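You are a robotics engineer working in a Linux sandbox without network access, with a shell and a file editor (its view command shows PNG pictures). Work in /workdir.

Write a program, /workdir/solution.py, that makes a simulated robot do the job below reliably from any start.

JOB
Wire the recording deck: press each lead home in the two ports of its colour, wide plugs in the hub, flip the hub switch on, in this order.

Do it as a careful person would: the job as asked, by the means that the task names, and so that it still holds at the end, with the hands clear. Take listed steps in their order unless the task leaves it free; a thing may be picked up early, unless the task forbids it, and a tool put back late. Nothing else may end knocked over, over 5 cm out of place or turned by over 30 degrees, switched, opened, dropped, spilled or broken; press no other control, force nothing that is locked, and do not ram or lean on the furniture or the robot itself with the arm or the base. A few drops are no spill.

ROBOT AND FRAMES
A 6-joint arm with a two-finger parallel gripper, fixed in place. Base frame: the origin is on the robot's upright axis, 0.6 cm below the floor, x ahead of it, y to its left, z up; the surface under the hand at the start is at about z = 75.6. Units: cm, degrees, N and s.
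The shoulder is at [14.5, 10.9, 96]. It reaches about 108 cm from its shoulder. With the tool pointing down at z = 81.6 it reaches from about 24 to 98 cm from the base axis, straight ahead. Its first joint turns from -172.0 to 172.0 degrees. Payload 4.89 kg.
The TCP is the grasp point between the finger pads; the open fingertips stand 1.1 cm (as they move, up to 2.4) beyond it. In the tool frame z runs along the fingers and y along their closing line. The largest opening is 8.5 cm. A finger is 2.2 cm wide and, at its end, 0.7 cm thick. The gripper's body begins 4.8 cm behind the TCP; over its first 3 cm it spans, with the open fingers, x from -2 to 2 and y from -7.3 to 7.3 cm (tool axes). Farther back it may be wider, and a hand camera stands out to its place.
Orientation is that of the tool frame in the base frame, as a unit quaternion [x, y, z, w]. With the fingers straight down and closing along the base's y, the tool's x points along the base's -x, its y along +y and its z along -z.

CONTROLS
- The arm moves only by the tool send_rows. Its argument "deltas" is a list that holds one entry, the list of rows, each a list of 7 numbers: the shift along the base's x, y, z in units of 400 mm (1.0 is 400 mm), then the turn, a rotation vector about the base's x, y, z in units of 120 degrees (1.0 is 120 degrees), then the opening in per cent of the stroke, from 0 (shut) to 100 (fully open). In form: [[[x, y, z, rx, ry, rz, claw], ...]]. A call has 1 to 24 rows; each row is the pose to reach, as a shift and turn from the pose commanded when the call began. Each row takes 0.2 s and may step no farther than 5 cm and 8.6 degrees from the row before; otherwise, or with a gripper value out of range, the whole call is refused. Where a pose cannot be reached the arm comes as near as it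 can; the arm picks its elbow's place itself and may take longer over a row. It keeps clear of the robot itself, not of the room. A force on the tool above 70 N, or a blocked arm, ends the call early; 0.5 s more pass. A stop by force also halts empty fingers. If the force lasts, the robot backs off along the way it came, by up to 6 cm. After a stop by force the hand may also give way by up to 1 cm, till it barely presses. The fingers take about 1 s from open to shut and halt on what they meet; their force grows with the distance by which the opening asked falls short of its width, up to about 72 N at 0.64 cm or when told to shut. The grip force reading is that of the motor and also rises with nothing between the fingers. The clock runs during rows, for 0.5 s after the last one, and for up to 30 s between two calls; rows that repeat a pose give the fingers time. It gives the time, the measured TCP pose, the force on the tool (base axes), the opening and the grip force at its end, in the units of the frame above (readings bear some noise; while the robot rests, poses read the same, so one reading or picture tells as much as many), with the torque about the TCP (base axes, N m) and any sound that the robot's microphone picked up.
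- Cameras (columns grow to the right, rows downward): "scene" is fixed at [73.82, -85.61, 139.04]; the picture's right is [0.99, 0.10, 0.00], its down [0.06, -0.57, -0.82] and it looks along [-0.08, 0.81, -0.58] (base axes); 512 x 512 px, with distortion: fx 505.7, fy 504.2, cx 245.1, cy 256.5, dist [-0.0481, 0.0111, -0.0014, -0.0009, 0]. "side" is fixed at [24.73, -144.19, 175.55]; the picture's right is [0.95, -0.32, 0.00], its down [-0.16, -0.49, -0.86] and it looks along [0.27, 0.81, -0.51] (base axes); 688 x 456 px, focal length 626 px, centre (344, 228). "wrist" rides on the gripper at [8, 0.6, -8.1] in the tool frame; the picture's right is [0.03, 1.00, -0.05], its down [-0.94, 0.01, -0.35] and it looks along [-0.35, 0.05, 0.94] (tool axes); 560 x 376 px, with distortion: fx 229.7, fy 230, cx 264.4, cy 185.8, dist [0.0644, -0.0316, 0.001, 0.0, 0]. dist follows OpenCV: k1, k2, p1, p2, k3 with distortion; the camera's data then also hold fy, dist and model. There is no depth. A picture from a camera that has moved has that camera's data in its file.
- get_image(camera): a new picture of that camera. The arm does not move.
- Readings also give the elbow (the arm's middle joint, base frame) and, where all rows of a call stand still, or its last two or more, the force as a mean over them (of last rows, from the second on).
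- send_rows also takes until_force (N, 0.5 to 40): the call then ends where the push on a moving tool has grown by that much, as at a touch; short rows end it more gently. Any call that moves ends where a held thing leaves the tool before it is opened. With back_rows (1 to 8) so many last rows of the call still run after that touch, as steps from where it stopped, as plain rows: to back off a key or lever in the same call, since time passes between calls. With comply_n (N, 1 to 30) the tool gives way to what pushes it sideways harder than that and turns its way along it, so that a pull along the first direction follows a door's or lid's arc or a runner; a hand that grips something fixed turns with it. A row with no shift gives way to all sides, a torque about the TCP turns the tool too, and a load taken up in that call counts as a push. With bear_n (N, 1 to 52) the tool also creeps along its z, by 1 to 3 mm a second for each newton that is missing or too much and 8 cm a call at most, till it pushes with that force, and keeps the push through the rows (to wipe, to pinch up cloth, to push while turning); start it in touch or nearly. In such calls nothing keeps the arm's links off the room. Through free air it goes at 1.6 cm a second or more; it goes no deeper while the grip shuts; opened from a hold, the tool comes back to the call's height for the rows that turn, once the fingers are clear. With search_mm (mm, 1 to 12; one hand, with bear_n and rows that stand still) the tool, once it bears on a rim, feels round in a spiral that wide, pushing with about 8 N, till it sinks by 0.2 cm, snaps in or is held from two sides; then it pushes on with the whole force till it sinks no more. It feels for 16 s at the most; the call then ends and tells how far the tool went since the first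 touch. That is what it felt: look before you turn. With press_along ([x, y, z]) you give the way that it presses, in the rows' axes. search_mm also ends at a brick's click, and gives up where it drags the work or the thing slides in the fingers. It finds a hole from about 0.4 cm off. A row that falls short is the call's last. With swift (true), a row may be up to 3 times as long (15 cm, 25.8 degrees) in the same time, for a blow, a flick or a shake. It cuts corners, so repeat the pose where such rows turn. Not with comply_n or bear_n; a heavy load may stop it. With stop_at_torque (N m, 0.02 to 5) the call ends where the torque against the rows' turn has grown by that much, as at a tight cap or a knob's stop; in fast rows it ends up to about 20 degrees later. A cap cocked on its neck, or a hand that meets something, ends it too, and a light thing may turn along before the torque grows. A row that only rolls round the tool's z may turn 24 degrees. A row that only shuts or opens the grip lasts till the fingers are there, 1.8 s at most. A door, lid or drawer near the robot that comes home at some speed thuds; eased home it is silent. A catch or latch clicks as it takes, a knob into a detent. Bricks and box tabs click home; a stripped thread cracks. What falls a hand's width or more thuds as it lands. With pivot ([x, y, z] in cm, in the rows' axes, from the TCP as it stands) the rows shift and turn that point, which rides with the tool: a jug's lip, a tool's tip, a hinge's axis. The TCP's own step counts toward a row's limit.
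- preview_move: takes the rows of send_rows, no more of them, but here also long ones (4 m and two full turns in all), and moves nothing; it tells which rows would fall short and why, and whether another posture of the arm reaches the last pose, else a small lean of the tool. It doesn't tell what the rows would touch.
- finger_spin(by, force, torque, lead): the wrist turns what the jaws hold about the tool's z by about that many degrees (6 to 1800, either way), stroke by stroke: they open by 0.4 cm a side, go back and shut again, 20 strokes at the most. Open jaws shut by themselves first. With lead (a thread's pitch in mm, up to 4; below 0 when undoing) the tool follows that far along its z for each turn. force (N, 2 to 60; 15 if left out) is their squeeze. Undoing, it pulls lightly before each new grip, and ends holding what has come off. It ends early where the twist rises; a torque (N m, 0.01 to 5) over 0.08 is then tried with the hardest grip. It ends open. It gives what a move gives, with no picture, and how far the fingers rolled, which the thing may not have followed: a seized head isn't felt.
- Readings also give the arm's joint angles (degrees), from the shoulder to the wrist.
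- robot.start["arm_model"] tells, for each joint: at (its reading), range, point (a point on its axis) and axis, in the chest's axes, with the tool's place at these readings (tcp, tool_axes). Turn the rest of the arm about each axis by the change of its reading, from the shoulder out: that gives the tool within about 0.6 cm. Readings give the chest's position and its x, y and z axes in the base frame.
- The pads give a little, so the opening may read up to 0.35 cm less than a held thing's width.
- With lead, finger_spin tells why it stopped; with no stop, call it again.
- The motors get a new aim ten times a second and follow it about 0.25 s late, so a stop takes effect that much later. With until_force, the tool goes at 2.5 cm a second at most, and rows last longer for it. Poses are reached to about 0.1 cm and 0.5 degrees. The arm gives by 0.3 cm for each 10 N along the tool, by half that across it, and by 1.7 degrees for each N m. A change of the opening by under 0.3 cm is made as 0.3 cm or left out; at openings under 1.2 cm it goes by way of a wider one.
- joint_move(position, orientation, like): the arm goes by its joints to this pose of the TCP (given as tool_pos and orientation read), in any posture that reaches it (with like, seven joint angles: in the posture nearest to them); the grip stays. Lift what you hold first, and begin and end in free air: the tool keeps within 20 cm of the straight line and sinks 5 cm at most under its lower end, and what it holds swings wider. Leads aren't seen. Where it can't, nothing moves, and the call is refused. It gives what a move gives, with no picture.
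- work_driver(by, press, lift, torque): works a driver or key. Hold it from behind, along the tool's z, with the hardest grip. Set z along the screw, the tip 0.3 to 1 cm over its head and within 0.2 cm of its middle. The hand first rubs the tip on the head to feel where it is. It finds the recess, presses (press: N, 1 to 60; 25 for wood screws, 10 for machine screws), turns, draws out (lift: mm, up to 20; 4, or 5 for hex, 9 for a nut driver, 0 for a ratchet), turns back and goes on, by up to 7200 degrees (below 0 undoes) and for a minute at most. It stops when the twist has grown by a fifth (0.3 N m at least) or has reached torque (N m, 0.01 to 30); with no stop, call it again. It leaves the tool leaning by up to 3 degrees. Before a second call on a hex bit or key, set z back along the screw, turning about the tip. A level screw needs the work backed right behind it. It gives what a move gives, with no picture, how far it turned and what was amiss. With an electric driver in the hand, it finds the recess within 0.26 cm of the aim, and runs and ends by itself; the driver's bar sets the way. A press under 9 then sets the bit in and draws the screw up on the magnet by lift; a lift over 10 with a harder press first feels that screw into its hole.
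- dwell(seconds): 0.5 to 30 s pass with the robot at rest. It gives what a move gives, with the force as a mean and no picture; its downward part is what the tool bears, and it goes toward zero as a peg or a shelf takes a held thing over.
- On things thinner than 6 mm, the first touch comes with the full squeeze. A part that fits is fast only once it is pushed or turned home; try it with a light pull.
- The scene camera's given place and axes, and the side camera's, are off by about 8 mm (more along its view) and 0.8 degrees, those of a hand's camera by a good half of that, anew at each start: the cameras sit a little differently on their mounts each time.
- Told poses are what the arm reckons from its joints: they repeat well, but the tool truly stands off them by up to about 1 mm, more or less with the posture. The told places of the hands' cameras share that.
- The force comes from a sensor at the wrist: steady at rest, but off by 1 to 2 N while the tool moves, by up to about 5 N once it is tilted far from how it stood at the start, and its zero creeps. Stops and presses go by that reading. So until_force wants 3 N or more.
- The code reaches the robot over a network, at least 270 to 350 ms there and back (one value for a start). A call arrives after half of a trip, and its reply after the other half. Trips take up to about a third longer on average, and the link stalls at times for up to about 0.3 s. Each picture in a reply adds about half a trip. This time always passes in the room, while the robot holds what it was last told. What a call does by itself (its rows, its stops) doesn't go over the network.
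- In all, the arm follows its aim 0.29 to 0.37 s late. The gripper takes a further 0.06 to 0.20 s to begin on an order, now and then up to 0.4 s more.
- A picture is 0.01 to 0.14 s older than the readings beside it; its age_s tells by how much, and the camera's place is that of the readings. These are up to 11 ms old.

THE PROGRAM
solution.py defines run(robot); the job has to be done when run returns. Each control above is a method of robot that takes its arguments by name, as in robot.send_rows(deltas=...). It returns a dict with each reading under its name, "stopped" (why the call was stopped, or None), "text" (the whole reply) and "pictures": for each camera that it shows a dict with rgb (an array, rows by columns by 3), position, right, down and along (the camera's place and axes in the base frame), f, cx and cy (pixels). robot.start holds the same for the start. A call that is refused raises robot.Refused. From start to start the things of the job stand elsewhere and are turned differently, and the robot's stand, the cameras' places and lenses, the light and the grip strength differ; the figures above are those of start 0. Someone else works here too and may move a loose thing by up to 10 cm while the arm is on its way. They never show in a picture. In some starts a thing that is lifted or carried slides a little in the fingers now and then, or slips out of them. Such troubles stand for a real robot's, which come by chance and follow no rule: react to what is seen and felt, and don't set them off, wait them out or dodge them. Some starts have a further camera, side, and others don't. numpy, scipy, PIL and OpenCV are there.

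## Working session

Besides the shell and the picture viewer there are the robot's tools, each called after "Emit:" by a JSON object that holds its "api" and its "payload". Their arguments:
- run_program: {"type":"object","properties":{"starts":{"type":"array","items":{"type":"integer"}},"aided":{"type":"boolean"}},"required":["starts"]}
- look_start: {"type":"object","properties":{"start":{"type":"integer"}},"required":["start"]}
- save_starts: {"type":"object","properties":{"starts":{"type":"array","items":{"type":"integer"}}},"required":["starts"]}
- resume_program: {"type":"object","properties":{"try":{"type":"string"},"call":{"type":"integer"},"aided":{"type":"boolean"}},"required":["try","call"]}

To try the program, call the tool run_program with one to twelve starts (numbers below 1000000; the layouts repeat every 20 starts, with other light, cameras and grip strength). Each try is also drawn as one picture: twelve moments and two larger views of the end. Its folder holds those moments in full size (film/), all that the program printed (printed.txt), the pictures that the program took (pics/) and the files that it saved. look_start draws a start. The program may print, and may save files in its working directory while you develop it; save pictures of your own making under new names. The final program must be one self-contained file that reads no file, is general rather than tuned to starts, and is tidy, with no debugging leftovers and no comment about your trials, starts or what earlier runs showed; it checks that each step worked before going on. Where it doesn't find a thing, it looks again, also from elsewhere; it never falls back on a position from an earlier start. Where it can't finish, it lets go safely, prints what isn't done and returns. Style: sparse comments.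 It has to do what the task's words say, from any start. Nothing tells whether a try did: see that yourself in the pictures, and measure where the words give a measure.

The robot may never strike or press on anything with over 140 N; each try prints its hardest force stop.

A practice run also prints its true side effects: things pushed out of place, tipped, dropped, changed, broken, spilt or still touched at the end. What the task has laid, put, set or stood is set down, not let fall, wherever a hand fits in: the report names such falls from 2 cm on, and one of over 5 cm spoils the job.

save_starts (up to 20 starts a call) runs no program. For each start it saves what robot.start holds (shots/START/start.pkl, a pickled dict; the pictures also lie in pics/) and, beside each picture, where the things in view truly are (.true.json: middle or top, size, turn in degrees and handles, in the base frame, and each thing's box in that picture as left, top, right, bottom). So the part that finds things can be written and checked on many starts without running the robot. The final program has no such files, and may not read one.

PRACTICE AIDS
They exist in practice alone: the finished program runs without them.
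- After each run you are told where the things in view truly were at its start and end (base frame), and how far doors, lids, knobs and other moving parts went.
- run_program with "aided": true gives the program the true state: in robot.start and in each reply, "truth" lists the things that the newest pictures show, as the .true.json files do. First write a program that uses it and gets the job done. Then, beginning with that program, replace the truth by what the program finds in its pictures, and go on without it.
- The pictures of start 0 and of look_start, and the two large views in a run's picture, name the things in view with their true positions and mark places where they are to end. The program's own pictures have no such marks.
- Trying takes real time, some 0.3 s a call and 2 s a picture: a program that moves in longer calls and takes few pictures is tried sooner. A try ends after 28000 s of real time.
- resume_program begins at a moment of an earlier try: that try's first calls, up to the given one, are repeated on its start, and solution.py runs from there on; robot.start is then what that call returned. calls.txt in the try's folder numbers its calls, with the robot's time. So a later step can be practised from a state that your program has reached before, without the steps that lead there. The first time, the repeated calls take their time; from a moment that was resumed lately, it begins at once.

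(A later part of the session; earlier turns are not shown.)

```bash
cd /workdir && cat src/f_grasp.py src/f_plan.py
```

```text
WALL_Y = 33.7
HUB_HALF, HUB_DEPTH = 10.8, 7.0
SHUT_REACH = 2.41
PINCH_GAP = 1.5
LOW_FLOOR, HIGH_FLOOR = 0.07, 0.47
LOCAL_X, LOCAL_Y = np.arange(-12, 5.01, CELL), np.arange(-7, 7.01, CELL)

# A firm grasp is good for pressing the plug home; any other only serves to lay it elsewhere.
# With a landing, the fingers come down there shut and push raised cords aside on their way in.
Grasp = namedtuple("Grasp", "cost tool gap firm on_body landing")


@lru_cache(maxsize=None)
def hand_points(gap):
    """Points all over the gripper, in the tool frame."""
    half = gap / 2
    links = [(1.1, half, half, 0, 3.8), (1.1, half + PAD_THICK, half + PAD_THICK, 0, 3.8),
             (0.8, half + 1.45, half + 1.45, 1.3, 3), (0.8, half + 1.45, half + 3.0, 3, 4.2),
             (1.95, half + 0.2, 0.5, 3.8, 10), (1.95, half + 1.9, 2.2, 3.8, 10),
             (1.2, half + 3.0, 6.5, 4.2, 8), (1.2, 6.5, 6.5, 8, 10),
             (4.0, 1.5, 1.5, 10.2, 24), (1.6, 4.2, 4.2, 10.2, 24), (4.5, 4.5, 4.5, 24, 34)]
    points = [(x * deep, side * (y0 + t * (y1 - y0)), SHUT_REACH - h0 - t * (h1 - h0))
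              for deep, y0, y1, h0, h1 in links
              for x, side, t in product((-1, 0, 1), (-1, 1), np.linspace(0, 1, 5))]
    camera, connector = box(6, 10.3, 2.8, 2.2) - (0, 0, 8.7), box(-6.5, -3.5, 2.2, 2.5) - (0, 0, 11.5)
    return np.vstack([points, camera, connector])


class Deck:
    """The ports, those of them that hold their plugs, and the room left for the hand."""

    def __init__(self, frame, ports):
        self.frame, self.ports, self.seated = frame, ports, set()
        self.to_first_frame = frame.inv()
        self.microphone_y = max((p.y for p in ports if p.colour == "orange"), key=abs)

    @property
    def vacant(self):
        return [port for port in self.ports if port not in self.seated]

    def slid(self, y):
        """How far the row of ports has been pushed from its first place, at this y."""
        return self.to_first_frame(self.frame((0, y, 0)))[0]

    @property
    def most_slid(self):
        return max(self.slid(port.y) for port in self.ports)

    def span(self, colour):
        return np.sort([port.y for port in self.ports if port.colour == colour])

    def begun(self, colour):
        return any(port.colour == colour for port in self.seated)

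    def open(self, span):
        return not any(span[0] < port.y < span[1] for port in self.seated)

    def crossed(self, lead, frame=Pose()):
        """Whether the lead's plugs lie in the other order than their ports, along this frame's y."""
        plugs = sorted(lead.plugs, key=lambda plug: frame.inv()(plug.pose.p)[1])
        ports = sorted((port for port in self.ports if port.colour == lead.colour), key=lambda port: port.y)
        return len(plugs) == 2 and plugs[0].kind != ports[0].kind

    def fits(self, tool, gap, wall=WALL_Y):
        points = tool(hand_points(round(gap, 1)))
        x, y, z = points.T
        blocked = self.to_first_frame(self.frame(points))[:, 1] > wall
        blocked |= (x > -0.1) & (z < np.where(y > HUB_HALF, 6.5, 5.1))
        blocked |= (x > 2.4) & (z < 7.5)
        blocked |= (x > 0.8) & (z < 9.8) & (abs(y - self.microphone_y) < 2.2)
        for port in self.seated:
            blocked |= (x > -3.7) & (z < 3.1) & (abs(y - port.y) < port.kind.half_width + 0.15)
        place = self.frame(tool.p)
        wrist = heading(tool) + wrap(self.frame.yaw - np.degrees(np.arctan2(place[1], place[0])) + 12)
        return abs(wrist) < 160 and not blocked.any()

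    def admits(self, port, hold, leeway=0.0):
        """Whether there is room for the hand once a plug held like this is home."""
        return self.fits(seat(port).shifted(x=-leeway) * hold.inv(), 2 * port.kind.half_width, WALL_Y + 0.6)


def by_wall(port):
    return port.y > WALL_Y - 8


def heading(tool):
    return np.degrees(np.arctan2(-tool.R[0, 1], tool.R[1, 1]))


def centred(pose, tool):
    """Where a plug comes to lie in the tool frame as the pads close on its flanks."""
    local = tool.inv() * pose
    along = local.R[:, 0] * (1, 0, 1)
    along /= np.linalg.norm(along)
    across = np.array([0, np.sign(local.R[1, 1]), 0])
    return Pose(local.p * (1, 0, 1), np.c_[along, across, np.cross(along, across)])


def hull(views, points, layer):
    """How surely these points are filled: the least that any view which sees them shows."""
    least = np.full(points.shape[:-1], 2, np.float32)
    for view in views:
        least = np.minimum(least, sample(layer(view) + 2 * (1 - view.free), view.project(points), 2.0))
    return np.where(least > 1.01, 0, least)


def on_local(image, points):
    return sample(image, (points[..., ::-1] - (LOCAL_Y[0], LOCAL_X[0])) / CELL)


def direction(degrees):
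    return np.stack([np.cos(np.radians(degrees)), np.sin(np.radians(degrees))], -1)


def trace_cord(own):
    """Follows the cord from the sleeve on a local map: rows of x, y and heading, 0.4 cm apart."""
    own = cv2.GaussianBlur(own, (0, 0), 1.5)
    path = [(SLEEVE_END, 0.0, 0.0)]
    bends = lattice(*[(0, -4, 4, -9, 9, -15, 15)] * 2, 0).reshape(-1, 3)[:, (0, 1, 1, 2, 2)]
    while len(path) < 19:
        angles = path[-1][2] + bends.cumsum(1)
        ahead = path[-1][:2] - 0.4 * direction(angles).cumsum(1)
        merit = on_local(own, ahead) @ (0.3, 0.25, 0.15, 0.15, 0.15) - 0.0003 * (bends ** 2).sum(1)
        best = merit.argmax()
        if merit[best] < 0.2:
            break
        path.append((*ahead[best, 0], angles[best, 0]))


def surroundings(plug, plugs, views, deck):
    """Local maps round a plug: solid things, lying, low and raised cords; and the course of its own cord."""
    ground = flat(plug.pose)(lattice(LOCAL_X, LOCAL_Y, 0))
    views = sorted(views, key=lambda v: np.linalg.norm(v.pose.p - plug.pose.p))[:4]
    solid = np.float32(on_ground(ground)[..., 2] > ground[..., 2] + 0.1)
    for other in plugs:
        x, y, _ = np.moveaxis(flat(other.pose).inv()(ground), -1, 0)
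        solid += (abs(x) < BODY_HALF + 0.05) & (abs(y) < other.kind.half_width + 0.05)
        solid += (x > SLEEVE_END) & (x < 0) & (abs(y) < 0.35)
        solid += (x > 0) & (x < BODY_HALF + other.kind.tip) & (abs(y) < other.kind.tip_half_width)
    cord = trace_cord(np.maximum(*(hull(views, ground + (0, 0, z), lambda v: v.member[plug.colour]) for z in (0.2, 0.5))))
    cells = lattice(LOCAL_X, LOCAL_Y, 0)[..., :2]
    gaps = cKDTree(outline_of(plug.kind, cord)).query(cells, distance_upper_bound=0.3)[0]
    outside = np.float32(ramp(gaps, 0.12, 0.22) * (abs(cells[..., 1]) >= half_widths(plug.kind, cells[..., 0])))

    lying, low, raised = (outside * hull(views, ground + (0, 0, z), lambda v: v.thin) for z in (0.25, 0.8, 1.15))
    raised = np.maximum(raised, hull(views, ground + (0, 0, 1.2), lambda v: (1 - v.member[plug.colour]) * v.thin))
    for colour, z in product({port.colour for port in deck.seated}, (1.6, 2, 2.4, 2.8)):
        cords = hull(views, ground + (0, 0, z), lambda v: v.member[colour] * v.thin)
        raised = np.maximum(raised, cords * outside if colour == plug.colour else cords)
    return np.dstack([solid * outside, lying, low, ramp(raised, 0.3, 0.8)]), cord


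def half_widths(kind, xs):
    return np.select([xs < SLEEVE_END, xs < -BODY_HALF - 0.01, xs < BODY_HALF + 0.01, xs < BODY_HALF + kind.tip],
                     [0, 0.35, kind.half_width, kind.tip_half_width])


def outline_of(kind, cord):
    xs = np.arange(SLEEVE_END, BODY_HALF + kind.tip, 0.1)
    fine = ndimage.zoom(cord, (4, 1), order=1, mode="nearest")
    return np.vstack([np.c_[xs, side * half_widths(kind, xs)] for side in (-1, 1)]
                     + [fine[:, :2] + r * direction(fine[:, 2] + 90) for r in (-0.2, 0, 0.2)]
                     + [lattice(x, np.linspace(-1, 1, 15) * kind.half_width, 0)[:, :2] for x in (-BODY_HALF, BODY_HALF)])


def finger_places(kind, clutter, cord):
    """Yields places for the open fingers round body or cord, with what stands in their way."""
    outline = outline_of(kind, cord)
    anchors = [(x, 0, 0, skew) for x in (-0.45, -0.15, -0.8, 0.3, 0.8, 1.3, 1.75, -1.25, -1.75)
               for skew in (0, -12, 12, -25, 25, -40, 40)]
    anchors += [(*row, skew) for row in cord[2:-2:2] for skew in (0, -15, 15, -35, 35, -55, 55)]
    lengthwise, outward = np.linspace(-1.15, 1.15, 13)[:, None, None], np.arange(-2.45, 1.3, 0.1)[:, None]
    for x, y, angle, skew in anchors:
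        along, across = direction(angle + skew), direction(angle + skew + 90)
        near = outline[abs((outline - (x, y)) @ along) < PAD_HALF + 0.15] - (x, y)
        faces, in_way = [], np.zeros(5)
        for side in (across, -across):
            edge = (near @ side).max()
            strips = on_local(clutter, (x, y) + lengthwise * along + (edge + outward) * side).sum(0)
            swept = (0.02 * strips * (edge + outward > 0)).cumsum(0)[-5:]
            choices = np.c_[np.minimum(swept / (0.03, 0.2, 0.3, 0.3), (9, 1, 1, 1)), (0.3, 0.14, 0.05, 0.01, 0)]
            best = np.argmin(choices @ (2, 1, 0.5, 0.5, 1))
            faces.append(edge + 0.12 + 0.1 * best)
            in_way += choices[best]
        middle = (x, y) + across * (faces[0] - faces[1]) / 2
        yield middle, angle + skew, sum(faces), np.copysign(np.hypot(x, y), x), abs(skew), in_way


def landing_place(middle, angle, clutter, cord):
    """Where shut fingers best come down beside raised cords, on the same side as the plug's cord, and its cost."""
    axes = direction(np.array([angle, angle + 90]))
    offsets = lattice((0, -0.7, -1.4), np.arange(-3, 3.1, 0.3), 0).reshape(-1, 3)[:, :2]
    places = middle + offsets @ axes
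    footprint = lattice(np.linspace(-1.4, 1.4, 15), np.linspace(-1.1, 1.1, 23), 0).reshape(-1, 3)[:, :2] @ axes
    solid, _, _, raised = 0.02 * on_local(clutter, places[:, None] + footprint).sum(1).T
    to_cord = np.linspace(places, cord[:8][-1, :2], 60)
    parted = on_local(cv2.blur(clutter[..., 3], (3, 3)), to_cord).max(0)
    costs = 3.2 * np.minimum((solid + raised) / 0.3, 1) + 2 * parted + 0.1 * np.linalg.norm(offsets, axis=1)
    return places[costs.argmin()], costs.min()


def hand_at(middle, floor, angle, lean):
    """The tool's pose with the lowest edge of its fingertips at the height of the floor."""
    tips = Pose((*middle, floor + PAD_HALF * abs(np.sin(np.radians(lean)))), attitude(angle, lean))
    return tips * Pose((0, 0, -SHUT_REACH))


def repeats(tool, tried):
    apart = [(np.sum((tool.p - t.p) ** 2), np.sum((tool.R - t.R) ** 2)) for t in tried]
    return sum(1.4 * np.exp(-shift - turn) + 0.7 * np.exp(-shift / 4) for shift, turn in apart)


def plan_grasp(plug, port, plugs, views, deck, tried=()):
    """The best grasp of a loose plug; tool poses that were tried in vain are avoided."""
    clutter, cord = surroundings(plug, plugs, views, deck)
    options, on_deck = [], not on_ground(plug.pose(plug_parts(plug.kind)[0] / 2))[:, 2].any()
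    for middle, angle, gap, offset, skew, in_way in finger_places(plug.kind, clutter, cord):
        solid, lying, low, raised, tight = in_way
        on_body, floor = abs(offset) < 2, LOW_FLOOR
        landing, approach = None, 3.2 * raised
        if on_body and approach > 0.5:
            place, cost = landing_place(middle, angle, clutter, cord)
            if 0.4 + cost + low < approach:
                landing, approach = place, 0.4 + cost + low
        cost = 2 * solid + approach + tight + 0.012 * skew
        if not on_body:
            cost += 0.7 + 0.07 * abs(offset) + 1.6 * lying
        elif lying > 0.4:
            cost, floor = cost + 0.8 + 0.4 * abs(offset + 0.45), HIGH_FLOOR
        else:
            cost += 1.6 * lying + 0.25 * abs(offset + 0.45)
        leans = {8: 0, 2: 0.05, 20: 0.2, -12: 0.3, 33: 0.5, -25: 0.5}
        if floor == HIGH_FLOOR or offset > 0.5:
            leans = {2: 0, 8: 0.15, -12: 0.7, 20: 0.9}
        for (lean, extra), flip in product(leans.items(), (0, 180)):
            firm = on_deck and -0.9 < offset < 0 and skew < 30 and 0 < lean < 10 and not flip
            place = (middle, floor, angle + flip, lean, gap, on_body, landing)
            options.append((cost + extra + 2 + flip / 300, False, place))
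            if firm:
                options.append((cost + extra, True, place))

    ground, best = flat(plug.pose), Grasp(np.inf, None, 0, False, False, None)
    top = plug.pose.p[2] - ground.p[2] + plug.kind.half_height
    for cost, firm, (middle, floor, angle, lean, gap, on_body, landing) in sorted(options, key=lambda o: o[0]):
        if cost >= best.cost:
            break
        tool = ground * hand_at(middle, floor, angle, lean)
        landing = None if landing is None else ground * hand_at(landing, top + 0.15, angle, lean)
        cost += repeats(tool, tried)
        if cost < best.cost and deck.fits(tool, gap) and (not landing or deck.fits(landing, 0)):
            if not firm or deck.admits(port, centred(plug.pose, tool)):
                best = Grasp(cost, tool, gap, firm, on_body, landing)
    return best


def plan_pinch(lead, wish, view, deck, tried):
    """A pinch of the cord where the wish costs least: its cost, place, tool pose and opening.

    The place's x points across the cord, to the side where the plugs lie."""
    spot = lead.cord[wish(lead.cord).argmin()]
    origin = spot + (4, 0, 0)
    cells = origin + lattice(LOCAL_X, LOCAL_Y, 0)
    pixels = view.project(cells)
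    own, leads = sample(view.member[lead.colour] * view.thin, pixels), sample(view.thin, pixels)
    points = cells[(own > 0.5) & (distance_to(lead.cord, cells) < 1)][:, :2]
    lengthwise, outward = np.linspace(-1.3, 1.3, 14)[:, None, None], np.arange(-23, 24) / 10
    best = np.inf, None, None, 0
    for point in points[::6]:
        near = points[np.linalg.norm(points - point, axis=1) < 1.2]
        if len(near) < 20:
            continue
        middle = near.mean(0)
        spreads, axes = np.linalg.eigh(np.cov(near.T))
        across = axes[:, 0] * np.sign(axes[:, 0] @ (lead.ends.mean(0)[:2] - middle))
        patch = middle - origin[:2] + lengthwise * axes[:, 1] + outward[:, None] * across
        others, itself = on_local(leads - own, patch).sum(0), on_local(own, patch).sum(0)
        in_way, gap = min(((others + itself * (abs(outward) > gap / 2 - 0.1))[abs(outward) < gap / 2 + 0.9].sum() - gap, gap)
                          for gap in (PINCH_GAP, 2.1, 2.8))
        cost = wish(middle) + 0.03 * in_way + 2 * ramp(spreads[1], 0.35, 0.15) + 1.5 * ramp(spreads[0], 0.04, 0.08)
        place = Pose((*middle, 0), rot("z", np.degrees(np.arctan2(across[1], across[0]))))
        floor = on_ground(place(box(-1.5, 1.5, PAD_HALF, 0)))[:, 2].max()
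        cost += 1.5 * (floor - on_ground(place.p)[2])
        for side, lean in product((90, -90), (0, 20, 35)):
            tool = place * hand_at((0, 0), floor, side, lean)
            total = cost + lean / 40 + 0.2 * ((side < 0) != deck.crossed(lead, place)) + repeats(tool, tried)
            if total < best[0] and deck.fits(tool, gap):
                best = total, place, tool, gap
    return best


BERTHS = np.linspace(-27, 27, 11)
HALF_LANE = 4.6
LOOP_LENGTH = 17.3


def shared(one, two):
    """How far ranges overlap; below zero, the gap between them."""
    return np.minimum(one[..., 1], two[..., 1]) - np.maximum(one[..., 0], two[..., 0])


def remote(lane, span):
    return ramp(shared(lane, span), -2, -14)


def touch(one, two):
    """How far two leads lie across each other, from 0 to 1."""
    return (distance_to(one.cord, two.cord).min() < 0.45) * ramp(shared(one.lane, two.lane), 0.5, 3.5)


def stacking(contact, levels):
    """How much the lead of each column lies on top of the lead of each row."""
    return (levels > levels[:, None]) * contact


def plan_work(leads, levels, efforts, deck):
    """The next lead, with the berth to lay it in, or with None if it is to be wired.

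    A seated cord traps what lies under it, so leads are moved until they can be wired in an
    order in which each lies on top and comes to lie over no loose one."""
    count = len(leads)
    spans = np.array([deck.span(lead.colour) for lead in leads])
    begun = np.array([deck.begun(lead.colour) for lead in leads])
    ranks = np.array(list(permutations(range(count))))
    precedes = (ranks[:, :, None] < ranks[:, None]).reshape(len(ranks), -1).astype(float)
    encloses = shared(spans[:, None], spans) >= np.ptp(spans, axis=1)
    berths = BERTHS[:, None] + (-HALF_LANE, HALF_LANE)
    crossed = sum((0.7 * ramp(shared(berths, deck.span(port.colour)), 0, 3) for port in deck.seated), 0 * BERTHS)

    def weigh(spent, step, lanes, contact, levels):
        stack = stacking(contact, levels)
        buries = ramp(shared(spans[:, None] + (-2, 2), lanes), 0.3, 3.5)
        orders = precedes @ (3 * buries + 3 * stack + 2.5 * encloses + 4 * begun).ravel()
        fetching = np.maximum(1.6 * remote(lanes, spans), 0.8 * stack.max(0)).sum() + 0.3 * stack.sum()
        step = step or (leads[ranks[orders.argmin()].argmin()], None)
        return spent + orders.min() + fetching, spent, step, lanes, contact, levels

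    contact = np.array([[touch(one, two) for one in leads] for two in leads])
    best = weigh(0, None, np.array([lead.lane for lead in leads]), contact, levels)
    plans = [best]
    for depth in range(5):
        longer = []
        for _, spent, step, lanes, contact, levels in plans:
            costs = spent + efforts + 9 * begun + 3 * stacking(contact, levels).sum(1)
            for k, b in np.argwhere((costs[:, None] < best[0]) & (abs(lanes.mean(1)[:, None] - BERTHS) > 6)):
                moved, touching = np.arange(count) == k, contact.copy()
                touching[k] = touching[:, k] = ramp(shared(berths[b], lanes), 0, 2.5)
                longer.append(weigh(costs[k] + crossed[b], step if depth else (leads[k], BERTHS[b]),
                                    np.where(moved[:, None], berths[b], lanes), touching,
                                    np.where(moved, levels.max() + 1, levels)))
        plans = sorted(longer, key=lambda plan: plan[0])[:50]
        best = min([best] + plans, key=lambda plan: plan[0])
    note('  plan', round(best[0], 1), ' '.join(f'{l.colour[0].upper()}[{l.lane[0]:.0f},{l.lane[1]:.0f}]{len(l.plugs)}' + (f'>{q.mean():.0f}' if q[0] != l.lane[0] else '') for l, q in zip(leads, best[3]))) #DEV
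    return best[2]


def loop_place(colour, middle, leeway, tops):
    """Where the bend of a lead is best laid so that it and its plugs rest on the bare deck."""
    others = np.clip(sum(top for other, top in tops.items() if other != colour), 0, 1)
    crowd = cv2.blur(np.maximum(others, np.float32(0.5 * (abs(MAP_Y) > DECK_SIZE[1] / 2 - 0.5))), (55, 45))
    places = lattice(np.arange(-25.5, -22.4, 0.5), np.arange(BERTHS[0], BERTHS[-1], 0.5), 0).reshape(-1, 3)
    cost = ((places[:, 1] - middle) / leeway) ** 2 + 0.1 * abs(places[:, 0] + 25)
    cost += 6 * on_map(cv2.blur(others, (27, 33)), places)
    cost += sum(6 * on_map(crowd, places + (LOOP_LENGTH, y, 0)) for y in (-3.7, 3.7))
    return places[cost.argmin()]


def free_spots(colour, start, leads, tops, deck):
    """Places for laying down the end of a lead that lies at start, the best first, with their costs."""
    spots = lattice(np.arange(-14, -5.4, 0.75), np.arange(-27, 24.1, 0.75), 0).reshape(-1, 3)
    others = np.clip(sum(tops.values()) - 0.7 * tops[colour], 0, 1)
    way = distance_to(start[None], spots)
    cost = 14 * on_map(cv2.blur(others, (50, 55)), spots) + 0.08 * way + 1.5 * ramp(way, 4, 2)
    cost += 0.05 * abs(spots[:, 0] + 8) + 0.03 * np.maximum(-shared(spots[:, (1, 1)], deck.span(colour)), 0)
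    for lead in leads:
        if lead.colour != colour:
            cost += ramp(shared(spots[:, (1, 1)], lead.lane), -3, 0)
            continue
        for mate in (plug.pose.p for plug in lead.plugs if np.linalg.norm(plug.pose.p - start) > 0.9):
            cost += 2 * ramp(distance_to(mate[None], spots), 6.5, 3)
            cost += 1.5 * ((spots[:, 1] - mate[1]) * (start[1] - mate[1]) < 0)
    order = np.argsort(cost)
    return spots[order], cost[order]
```

```bash
cd /workdir && sed -n 250,352p src/g_job.py
```

```text
        """Lets go of a plug that stays in its port."""
        self.deck.seated.add(port)
        self.arm.move(self.arm.pose)
        self.release()


class Job(Hand):
    """Looks the deck over, does one step, and so on, until every plug is seen in its port."""

    def __init__(self, arm, deck):
        super().__init__(arm, deck)
        self.setbacks, self.fumbles, self.shifts, self.levels = (Counter() for _ in range(4))
        self.tried, self.laid = [], set()
        self.views, self.tops, self.plugs, self.leads = [], {}, [], []

    def overview(self):
        """Looks the deck over, and keeps the frame on it if it has slid."""
        arm, deck = self.arm, self.deck
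        places = lattice(0, [port.y for port in deck.ports], PORT_Z)
        for glance in (None, *GLANCES, None):
            views = self.look_from(OVERVIEW)
            shift, agreeing = deck_shift(views, places)
            if agreeing >= 4:
                deck.frame = arm.frame = arm.frame * shift
                if agreeing >= 9 or abs(shift(places) - places).max() < 0.3:
                    return [read_colours(arm.place(view)) for view in views]
            elif glance:
                rough = sight_deck(arm, glance)
                deck.frame = arm.frame = rough.shifted(z=arm.frame.p[2] - rough.p[2])
        raise LookupError("the deck is out of sight")

    def plug_at(self, port, views):
        """The plug that the views show in this port, or None."""
        body = body_points(port.kind)
        views = sorted(views, key=lambda v: abs(v.pose.p[1] - port.y) - 30 * seen(v, seat(port)(body)).mean())[:3]
        plug = best_fit(Plug(port.colour, port.kind, seat(port), 0), views, (0.6, 0.08, 0.05, 2, 2, 2),
                        [Pose((x, 0, 0)) for x in (0, -0.5, -1)])
        shown = [coverage(plug, [view], body) for view in views]
        note(f'   seat {port.colour} {port.y:.1f}', plug.pose.p - seat(port).p, round(plug.score, 2), np.array(shown)) if abs(plug.pose.p[0] + 1.35) > 0.14 or plug.score < 0.35 or max(shown) < 0.8 or min(shown) < 0.45 else 0 #DEV
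        return plug if np.mean(shown) > (0.2 if self.arm.latched >= len(self.deck.seated) else 0.5) else None

    def check_seats(self, views):
        """Forgets plugs that have left their ports, and sees to one that has come loose; True if there is none."""
        arm = self.arm
        depths = {port: plug.pose.p[0] - seat(port).p[0] for port in self.deck.seated if (plug := self.plug_at(port, views))}
        self.deck.seated = set(depths)
        arm.latched = latched = min(arm.latched, len(depths))
        loose = [port for port in depths if latched < len(depths) and depths[port] < -0.1 - 0.2 * self.shifts[port]]
        if not loose:
            return True
        port = min(loose, key=depths.get)
        self.shifts[port] += 1
        note(f'  -> again {port.colour} {port.y:.1f}', round(depths[port], 2)) #DEV
        home = seat(port) * Pose(R=rot("x", WALL_ROLL * by_wall(port))) * hand_at((-0.45, 0), -0.45, 0, 8)
        if self.descend(home.shifted(x=depths[port]), 2 * port.kind.half_width + 0.8, 0.3) and self.shut():
            if depths[port] < -0.35 or not self.resists():
                self.push(port, home)
            if arm.latched > latched or self.resists():
                self.leave(port)
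            else:
                self.carry(Pose((CARRY_X, min(port.y, 25), home.p[2]), home.R))
                self.lower(SHUT_REACH + 0.2)
        return False

    def read_leads(self, views):
        """Finds the leads that aren't wired yet; True if all of them are in sight."""
        self.views = [mask_fixtures(view, self.deck) for view in views]
        self.tops = top_maps(self.views)
        self.plugs = find_plugs(self.views, self.tops, self.deck.vacant)
        colours = sorted({port.colour for port in self.deck.vacant})
        self.leads = [lead for c in colours if (lead := find_lead(c, self.tops, self.plugs))]
        return len(self.leads) == len(colours)

    def grasp_for(self, plug, port, close=(), seen_as=None):
        others = [other for other in self.plugs if other is not plug]
        return plan_grasp(seen_as or plug, port, others, [*close, *self.views], self.deck, self.tried)

    def options(self, lead):
        """The lead's loose plugs, each with a cost, its port and its grasp, the best first."""
        ports = sorted((port for port in self.deck.vacant if port.colour == lead.colour), key=lambda p: p.y)
        options, crossing = [], 0.9 if self.deck.crossed(lead) else 4
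        for plug in sorted(lead.plugs, key=lambda plug: plug.pose.p[1]):
            port = next(port for port in ports if port.kind == plug.kind)
            ports.remove(port)
            grasp = self.grasp_for(plug, port)
            cost = grasp.cost + 0.01 * abs(plug.pose.p[1] - port.y) + 0.5 * self.setbacks[port]
            if not grasp.firm:
                cost += 0.5 * free_spots(plug.colour, plug.pose.p, self.leads, self.tops, self.deck)[1][0]
            for mate in (other for other in lead.plugs if other is not plug):
                before, after = plug.pose.p[1] - mate.pose.p[1], port.y - mate.pose.p[1]
                cost += grasp.firm * (3 * ramp(abs(after), 3.5, 1.5) + (before * after < 0) * crossing
                                      + 0.08 * max(abs(after) - 18, 0))
            note(f'   {plug.kind.name}', plug.pose.p, f'{plug.pose.yaw:.0f} score {plug.score:.2f} grasp {grasp.cost:.1f} cost {cost:.1f}') #DEV
            if grasp.cost < 6:
                options.append((cost, plug, port, grasp))
        return sorted(options, key=lambda option: option[0])

    def pick(self, plug, port, grasp):
        """Looks again from close by and grips the plug; returns it with the grasp used, or None."""
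        arm = self.arm
        self.route(grasp.tool.shifted(z=TRAVEL_Z - grasp.tool.p[2]), gap=4.5, rest=0)
        arm.move(grasp.tool.shifted(z=5.5), step=2, rest=2)
        close = mask_fixtures(read_colours(arm.look()), self.deck)
```

```bash
cd /workdir && cat src/c_arm.py src/dev.py; cat mkres.py sm.py; ls
```

```text
TOOL_DOWN = np.diag([-1.0, 1.0, -1.0])
STROKE = 8.52
CORD_GAP = 0.18


def attitude(yaw=0.0, lean=0.0, roll=0.0):
    """Tool axes; with a lean the fingers point toward the ports and the hand stays back."""
    return rot("z", yaw) @ rot("x", roll) @ rot("y", -lean) @ TOOL_DOWN


class Arm:
    """The robot's controls, with all poses in one working frame."""

    def __init__(self, robot):
        self.robot = robot
        self.frame = Pose()
        self.reply = robot.start
        self.aim = self.home = self.measured()
        self.gap = robot.start["opening"]
        self.told_mount = self.aim.inv() * View(robot.start["pictures"]["wrist"]).told
        self.mount_fix = Pose()
        self.cast = 0
        self.latched = 0

    def measured(self):
        return Pose(self.reply["tool_pos"], Rotation.from_quat(self.reply["orientation"]).as_matrix())

    @property
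    def pose(self):
        return self.frame.inv() * self.measured()

    @property
    def force(self):
        return np.asarray(self.reply.get("mean force", self.reply["force"])) @ self.frame.R

    @property
    def mount(self):
        return self.told_mount * self.mount_fix

    @property
    def holding(self):
        return self.gap <= CORD_GAP and self.reply["opening"] > 0.02 and self.reply["gripper_force"] > 2

    def listen(self, reply):
        """Counts the plugs that are fast: each snaps as it goes home and pops as it comes loose."""
        sounds = str(reply.get("heard"))
        self.latched += sounds.count("snap") - sounds.count("pop")
        return reply

    def send(self, poses, **options):
        """Runs through the poses, a row each; tells whether the call was stopped."""
        poses = [self.frame * pose for pose in poses]
        for first in range(0, len(poses), 24):
            part = poses[first:first + 24]
            rows = [[*(pose.p - self.aim.p) / 40,
                     *Rotation.from_matrix(pose.R @ self.aim.R.T).as_rotvec(degrees=True) / 120,
                     np.clip(100 * self.gap / STROKE, 0, 100)] for pose in part]
            self.reply = self.listen(self.robot.send_rows(deltas=[np.array(rows).tolist()], **options))
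            self.aim = part[-1]
            if self.reply["stopped"]:
                self.aim = self.measured()
                return True
        return False

    def move(self, *goals, step=4.0, turn=8.0, rest=1, gap=None, **options):
        """Goes through the goals; a stop for a lost load is passed over while the fingers still hold it."""
        if gap is not None:
            self.gap = gap
        here, poses = self.frame.inv() * self.aim, []
        for goal in goals:
            poses += between(here, goal, step, turn)
            here = goal
        stopped = self.send(poses + [here] * rest, **options)
        if stopped and poses and self.holding and "left the tool" in self.reply["stopped"]:
            done = np.argmin([np.linalg.norm(p.p - self.pose.p) + np.linalg.norm(p.R - self.pose.R) for p in poses])
            return self.move(*poses[done + 1:], step=1.01 * step, turn=1.01 * turn, rest=max(rest, 1), **options)
        return stopped

    def picture(self, camera):
        return View(self.listen(self.robot.get_image(camera=camera))["pictures"][camera])

    def look(self):
        self.aim = self.measured()
        view = self.picture("wrist")
        view.gap = self.reply["opening"]
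        return self.place(view)

    def place(self, view):
        view.pose = self.frame.inv() * view.told * self.mount_fix
        view.cast = self.cast
        mask_fingers(view, view.pose * self.mount.inv(), view.gap)
        return view


import pickle as _pk, traceback as _tb
from PIL import Image as _Im
np.set_printoptions(precision=2, suppress=True, linewidth=200)
DEV_ROUNDS = 34
_D = {'notes': None, 'job': None, 'robot': None, 'save': True}
def note(*a):
    if _D['notes'] is None: _D['notes'] = open('notes.txt', 'w')
    print(*a, file=_D['notes'], flush=True)
class Logger:
    def __init__(s, robot):
        s._r = robot; s.start = robot.start; s.Refused = robot.Refused; s.log = [('start', {}, robot.start)]; s.truth = []
    def __getattr__(s, name):
        def call(**kw):
            r = getattr(s._r, name)(**kw)
            q = dict(r)
            if r.get('pictures'):
                q['pictures'] = {c: {**p, 'rgb': cv2.imencode('.png', np.asarray(p['rgb'], np.uint8))[1]} for c, p in r['pictures'].items()}
                s.truth = r.get('truth', [])
            else: q.pop('truth', None)
            s.log.append((name, kw, q))
            return r
        return call
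def ncalls(): return len(_D['robot'].log) - 1
def register(job):
    _D['job'] = job; a = job.arm
    note('frame', a.frame.p, round(a.frame.yaw, 1), a.mount.p, ' '.join(f'{p.colour[0]}{p.y:.2f}' for p in job.deck.ports))
def extra(r, n=60):
    return [l[:n] for l in r['text'].split('\n') if not l.startswith(('chest', 'elbow', 'joint', 'time', 'tool_pos', 'orient', 'force', 'mean f', 'wrist_t', 'opening', 'gripper_f'))] or ''
def leverage(arm):
    e = arm.pose((-1.1, 0, 2.41)); F = np.array(arm.reply['force']) @ arm.frame.R
    return f"P {-(np.array(arm.reply['wrist_torque']) @ arm.frame.R * 100 + np.cross(arm.pose.p - e, F))[1] / 2.8:.0f}"
def tell(self, port, s):
    arm = self.arm; t = ''
    if not _D['robot'].truth: return
    for q in arm.listen(arm.robot.get_image(camera='wrist'))['truth']:
        P = arm.frame.inv()(q['centre'])
        if q['name'] == f'{port.kind.name} {port.colour} plug' and abs(P[1] - port.y) < 2.5 and P[0] > -3.5:
            t = f"plug {P - (0, port.y, 0)} yaw {(q['yaw'] - arm.frame.yaw) % 180 - 90:.0f} tilt {q['tilt'] - 90}"
    note('     @' + s, arm.pose((-1.1, 0, 2.41)) - (0, port.y, 0), t)
def _true(plug):
    F = _D['job'].arm.frame
    T = [(F.inv() * Pose(t['centre'], rot('z', t['yaw'] + 90)) * Pose((2.1 - t['size'][2] / 2, 0, 0)), t['tilt']) for t in _D['robot'].truth if t['name'] == f'{plug.kind.name} {plug.colour} plug']
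    if not T: return ''
    P, tilt = min(T, key=lambda t: np.linalg.norm(t[0].p - plug.pose.p))
    return f'true {plug.pose.inv()(P.p)} {wrap(P.yaw - plug.pose.yaw):.0f} tilt {tilt}'
def _draw(v, plugs, s):
    im = cv2.resize(np.clip(v.balanced * 70, 0, 255).astype(np.uint8), None, fx=s, fy=s, interpolation=cv2.INTER_CUBIC)
    for p in plugs:
        for q in (v.project(p.pose(silhouette(p, v)[0])) + .5) * s - .5: cv2.circle(im, tuple(np.round(q).astype(int).tolist()), 0, (255, 0, 255), -1)
    return im
def _crop(im, q, name):
    if _D['save']: _Im.fromarray(cv2.getRectSubPix(im, (300, 300), (float(q[0]), float(q[1])))).save(f'd{ncalls():04d}_{name}.jpg', quality=90)
def show_grasp(job, plug, g, v):
    t = flat(plug.pose).inv() * g.tool
    note('   grasp', f'cost {g.cost:.2f} firm {g.firm} body {g.on_body} gap {g.gap:.2f}' + (f' PART {(g.landing.p - g.tool.p).round(1)}' if g.landing else ''), t((0, 0, SHUT_REACH)), f'skew {heading(t):.0f} lean {np.degrees(np.arcsin(-g.tool.R[2, 0])):.0f} z {plug.pose.p[2]:.2f}', _true(plug))
    im = _draw(v, [plug], 2)
    for s in (1, -1):
        c = g.tool([(x, s * (g.gap / 2 + y), SHUT_REACH) for x, y in ((-1.1, 0), (1.1, 0), (1.1, .72), (-1.1, .72))])
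        cv2.polylines(im, [np.round(v.project(c) * 2).astype(np.int32)], True, (0, 255, 255))
    _crop(im, v.project(plug.pose((-1, 0, 0))) * 2, 'grasp')
def show_pinch(tool, v, gap):
    im = _draw(v, [], 2)
    for s in (1, -1):
        c = tool([(x, s * (gap / 2 + y), SHUT_REACH) for x, y in ((-1.1, 0), (1.1, 0), (1.1, .72), (-1.1, .72))])
        cv2.polylines(im, [np.round(v.project(c) * 2).astype(np.int32)], True, (0, 255, 255))
    _crop(im, v.project(tool((0, 0, SHUT_REACH))) * 2, 'grasp')
def keep_state(job):
    a, d = job.arm, job.deck
    _D.setdefault('frames', []).append((ncalls(), a.frame.p, a.frame.R, [k for k, p in enumerate(d.ports) if p in d.seated]))
    _D.setdefault('levels', {})[ncalls()] = dict(job.levels), {k: v for k, v in job.shifts.items() if isinstance(k, str)}
    if _D['save']: _pk.dump({'fix': (a.mount_fix.p, a.mount_fix.R), 'told': (a.told_mount.p, a.told_mount.R), 'ports': [(p.colour, p.y) for p in d.ports], 'frames': _D['frames'], 'levels': _D['levels']}, open('cal.pkl', 'wb'))
def show_held(job, plug, hold, fit, v):
    d = (job.arm.pose * hold).inv() * fit.pose
    note('   held', d.p, f'pitch {Rotation.from_matrix(d.R).as_rotvec(degrees=True)[1]:.1f} score {fit.score:.2f} kept {plug.score:.2f}', _true(fit))
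    _crop(_draw(v, [fit], 3), v.project(fit.pose.p) * 3, 'held')
def show_round(job, views, plugs):
    cells = lattice(np.arange(-31, 3, .1), np.arange(-44, 36, .1), 0.5); tot = 0; wt = 1e-12
    for v in views:
        px = v.project(cells); s = cells - v.pose.p; w = (sample(v.clear, px) > .99) * (s[..., 2] ** 2 / (s ** 2).sum(-1)) ** 25
        tot = tot + sample(v.balanced, px) * w[..., None]; wt = wt + w[..., None]
    im = np.clip(tot / wt * 70, 0, 255).astype(np.uint8)
    for p in plugs:
        c = p.pose([(x * 1.3, y * p.kind.half_width, 0) for x, y in ((-1, -1), (1, -1), (1.8, 0), (1, 1), (-1, 1))])
        cv2.polylines(im, [np.round((c[:, 1::-1] + (44, 31)) * 10).astype(np.int32)], True, (255, 0, 255))
    cv2.putText(im, f'call {ncalls()}', (5, 15), 0, .5, (255, 255, 255))
    if _D['save']: _Im.fromarray(im).save(f'd{ncalls():04d}_round.jpg', quality=90)
_run = run
def run(robot):
    _D['robot'] = robot = Logger(robot)
    try: _run(robot)
    except Exception: note(_tb.format_exc()); print('EXC')
    finally:
        if _D['save']: _pk.dump(robot.log, open('log.pkl', 'wb'))
# mkres.py EXPERIMENT|- ROUNDS run:call ...   (resume with call-1)
import sys,pickle,re,subprocess,numpy as np
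from tools import log
exp,rounds=sys.argv[1],int(sys.argv[2]); S={}
for spec in sys.argv[3:]:
    run,c=spec.split(':'); c=int(c); C=pickle.load(open(f'runs/{run}/cal.pkl','rb')); L=log(run)
    n,p,R,seated=[f for f in C['frames'] if f[0]==c][0]
    latched=int(re.search(rf'call {c} .*latched (\d+)',open(f'runs/{run}/notes.txt').read())[1])
    S[L[c-1][2]['time']]=dict(at=list(L[c-1][2]['tool_pos']),frame=(p.tolist(),R.tolist()),fix=[a.tolist() for a in C['fix']],told=[a.tolist() for a in C['told']],ports=[(k,float(y)) for k,y in C['ports']],
        seated=seated,latched=latched,levels=[{k:int(v) for k,v in d.items()} for d in C['levels'][c]],home=(list(L[0][2]['tool_pos']),list(L[0][2]['orientation'])))
subprocess.run(['./build.sh','dev'])
open('solution.py','a').write(f'''
DEV_ROUNDS = {rounds}
_S = {S!r}
def experiment(job):
    if job.wire_all(): print('switch', job.switch_on())
def _run(robot):
    s = _S[min(_S, key=lambda t: abs(t - robot.start['time']) / 20 + np.linalg.norm(np.subtract(_S[t]['at'], robot.start['tool_pos'])))]
    arm = Arm.__new__(Arm); arm.robot = robot; arm.reply = robot.start
    arm.aim = arm.measured(); arm.gap = robot.start['opening']; arm.latched = s['latched']; arm.cast = 0
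    arm.home = Pose(s['home'][0], Rotation.from_quat(s['home'][1]).as_matrix())
    arm.frame, arm.mount_fix, arm.told_mount = Pose(*s['frame']), Pose(*s['fix']), Pose(*s['told'])
    ports = [Port(k, LEADS[k][int(abs(y) > HUB_HALF)], y) for k, y in s['ports']]
    job = Job(arm, Deck(arm.frame, ports)); job.deck.seated = {{ports[k] for k in s['seated']}}
    job.levels, job.shifts = map(Counter, s['levels'])
    register(job); experiment(job)
''' + (open(f'src/{exp}.py').read() if exp!='-' else ''))
import sys,glob,re
def summary(d):
    t=open(d+'/notes.txt').read(); out=[]
    for r in re.split(r'\nround ',t)[1:]:
        call=r.split()[2]; m=re.search(r'-> (\w+) (\w+)(.*)',r)
        if not m: out.append(f'{call}:end'); continue
        s=m[1][0]+m[2][0].upper()
        if m[1]=='move': s+=f"{float(m[3].strip(' []').split()[1]):.0f}"
        g=re.search(r'grasp cost (\S+) firm (\w+) body (\w+)',r)
        if g: s+=('' if g[2]=='True' else 'b' if g[3]=='True' else 'c')+(f'{float(g[1]):.1f}' if float(g[1])>.7 else '')
        if 'PART' in r: s+='P'
        if 'snap' in r: s+='+'
        s+='J'*r.count(' jab ')+'D'*r.count(' drawn ')+'E'*r.count(' eased ')+'H'*r.count(' hooked ')+'U'*r.count(' pulled ')
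        if 'pop' in r: s+='POP'
        if 'search' in r: s+='S'
        if ' lever ' in r: s+='L'
        if 'flip True' in r: s+='f'
        if 'rolled' in r: s+='R'
        if 'blocked' in r: s+='K'
        if 'snagged' in r: s+='G'
        if 'rise stopped' in r: s+='^'
        if 'thud' in r: s+='THUD'
        if re.search(r'carried.*stopped',r): s+='#'
        if 'aside' in r: s+='>'
        if 'FAILED' in r:
            last=[l.split()[0] for l in r.split('FAILED')[0].strip().split('\n') if l.split()[0] not in('aside','carried')][-1]
            s=f'{call}:{s}!{last}'
        elif '+' not in s: s=f'{call}:{s}'
        out.append(s)
    print(d.split('/')[-1],' '.join(out),'EXC' if 'Traceback' in t else '',open(d+'/printed.txt').read().strip()[-80:])
import os
for d in sorted(glob.glob(f'/workdir/runs/{sys.argv[1]}*'),key=lambda d:int(d.split('start')[-1])):
    if os.path.exists(d+'/notes.txt'): summary(d)
build.sh
e1.py
e2.py
e3.py
e4.py
e5.py
e6.py
e7.py
ed.py
hd.py
hs.py
lint.py
lv.py
mkres.py
pf.py
pics
pn.py
pu.py
rd.sh
rp.py
runs
shots
sm.py
solution.py
src
src_015
src_018
src_026
src_031
src_038
start0
t1.py
t10.py
t11.py
t12.py
t13.py
t14.py
t15.py
t16.py
t17.py
t18.py
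t2.py
t3.py
t4.py
t5.py
t6.py
t7.py
t8.py
t9.py
th.py
tmp
tools.py
tq.py
tr.py
```

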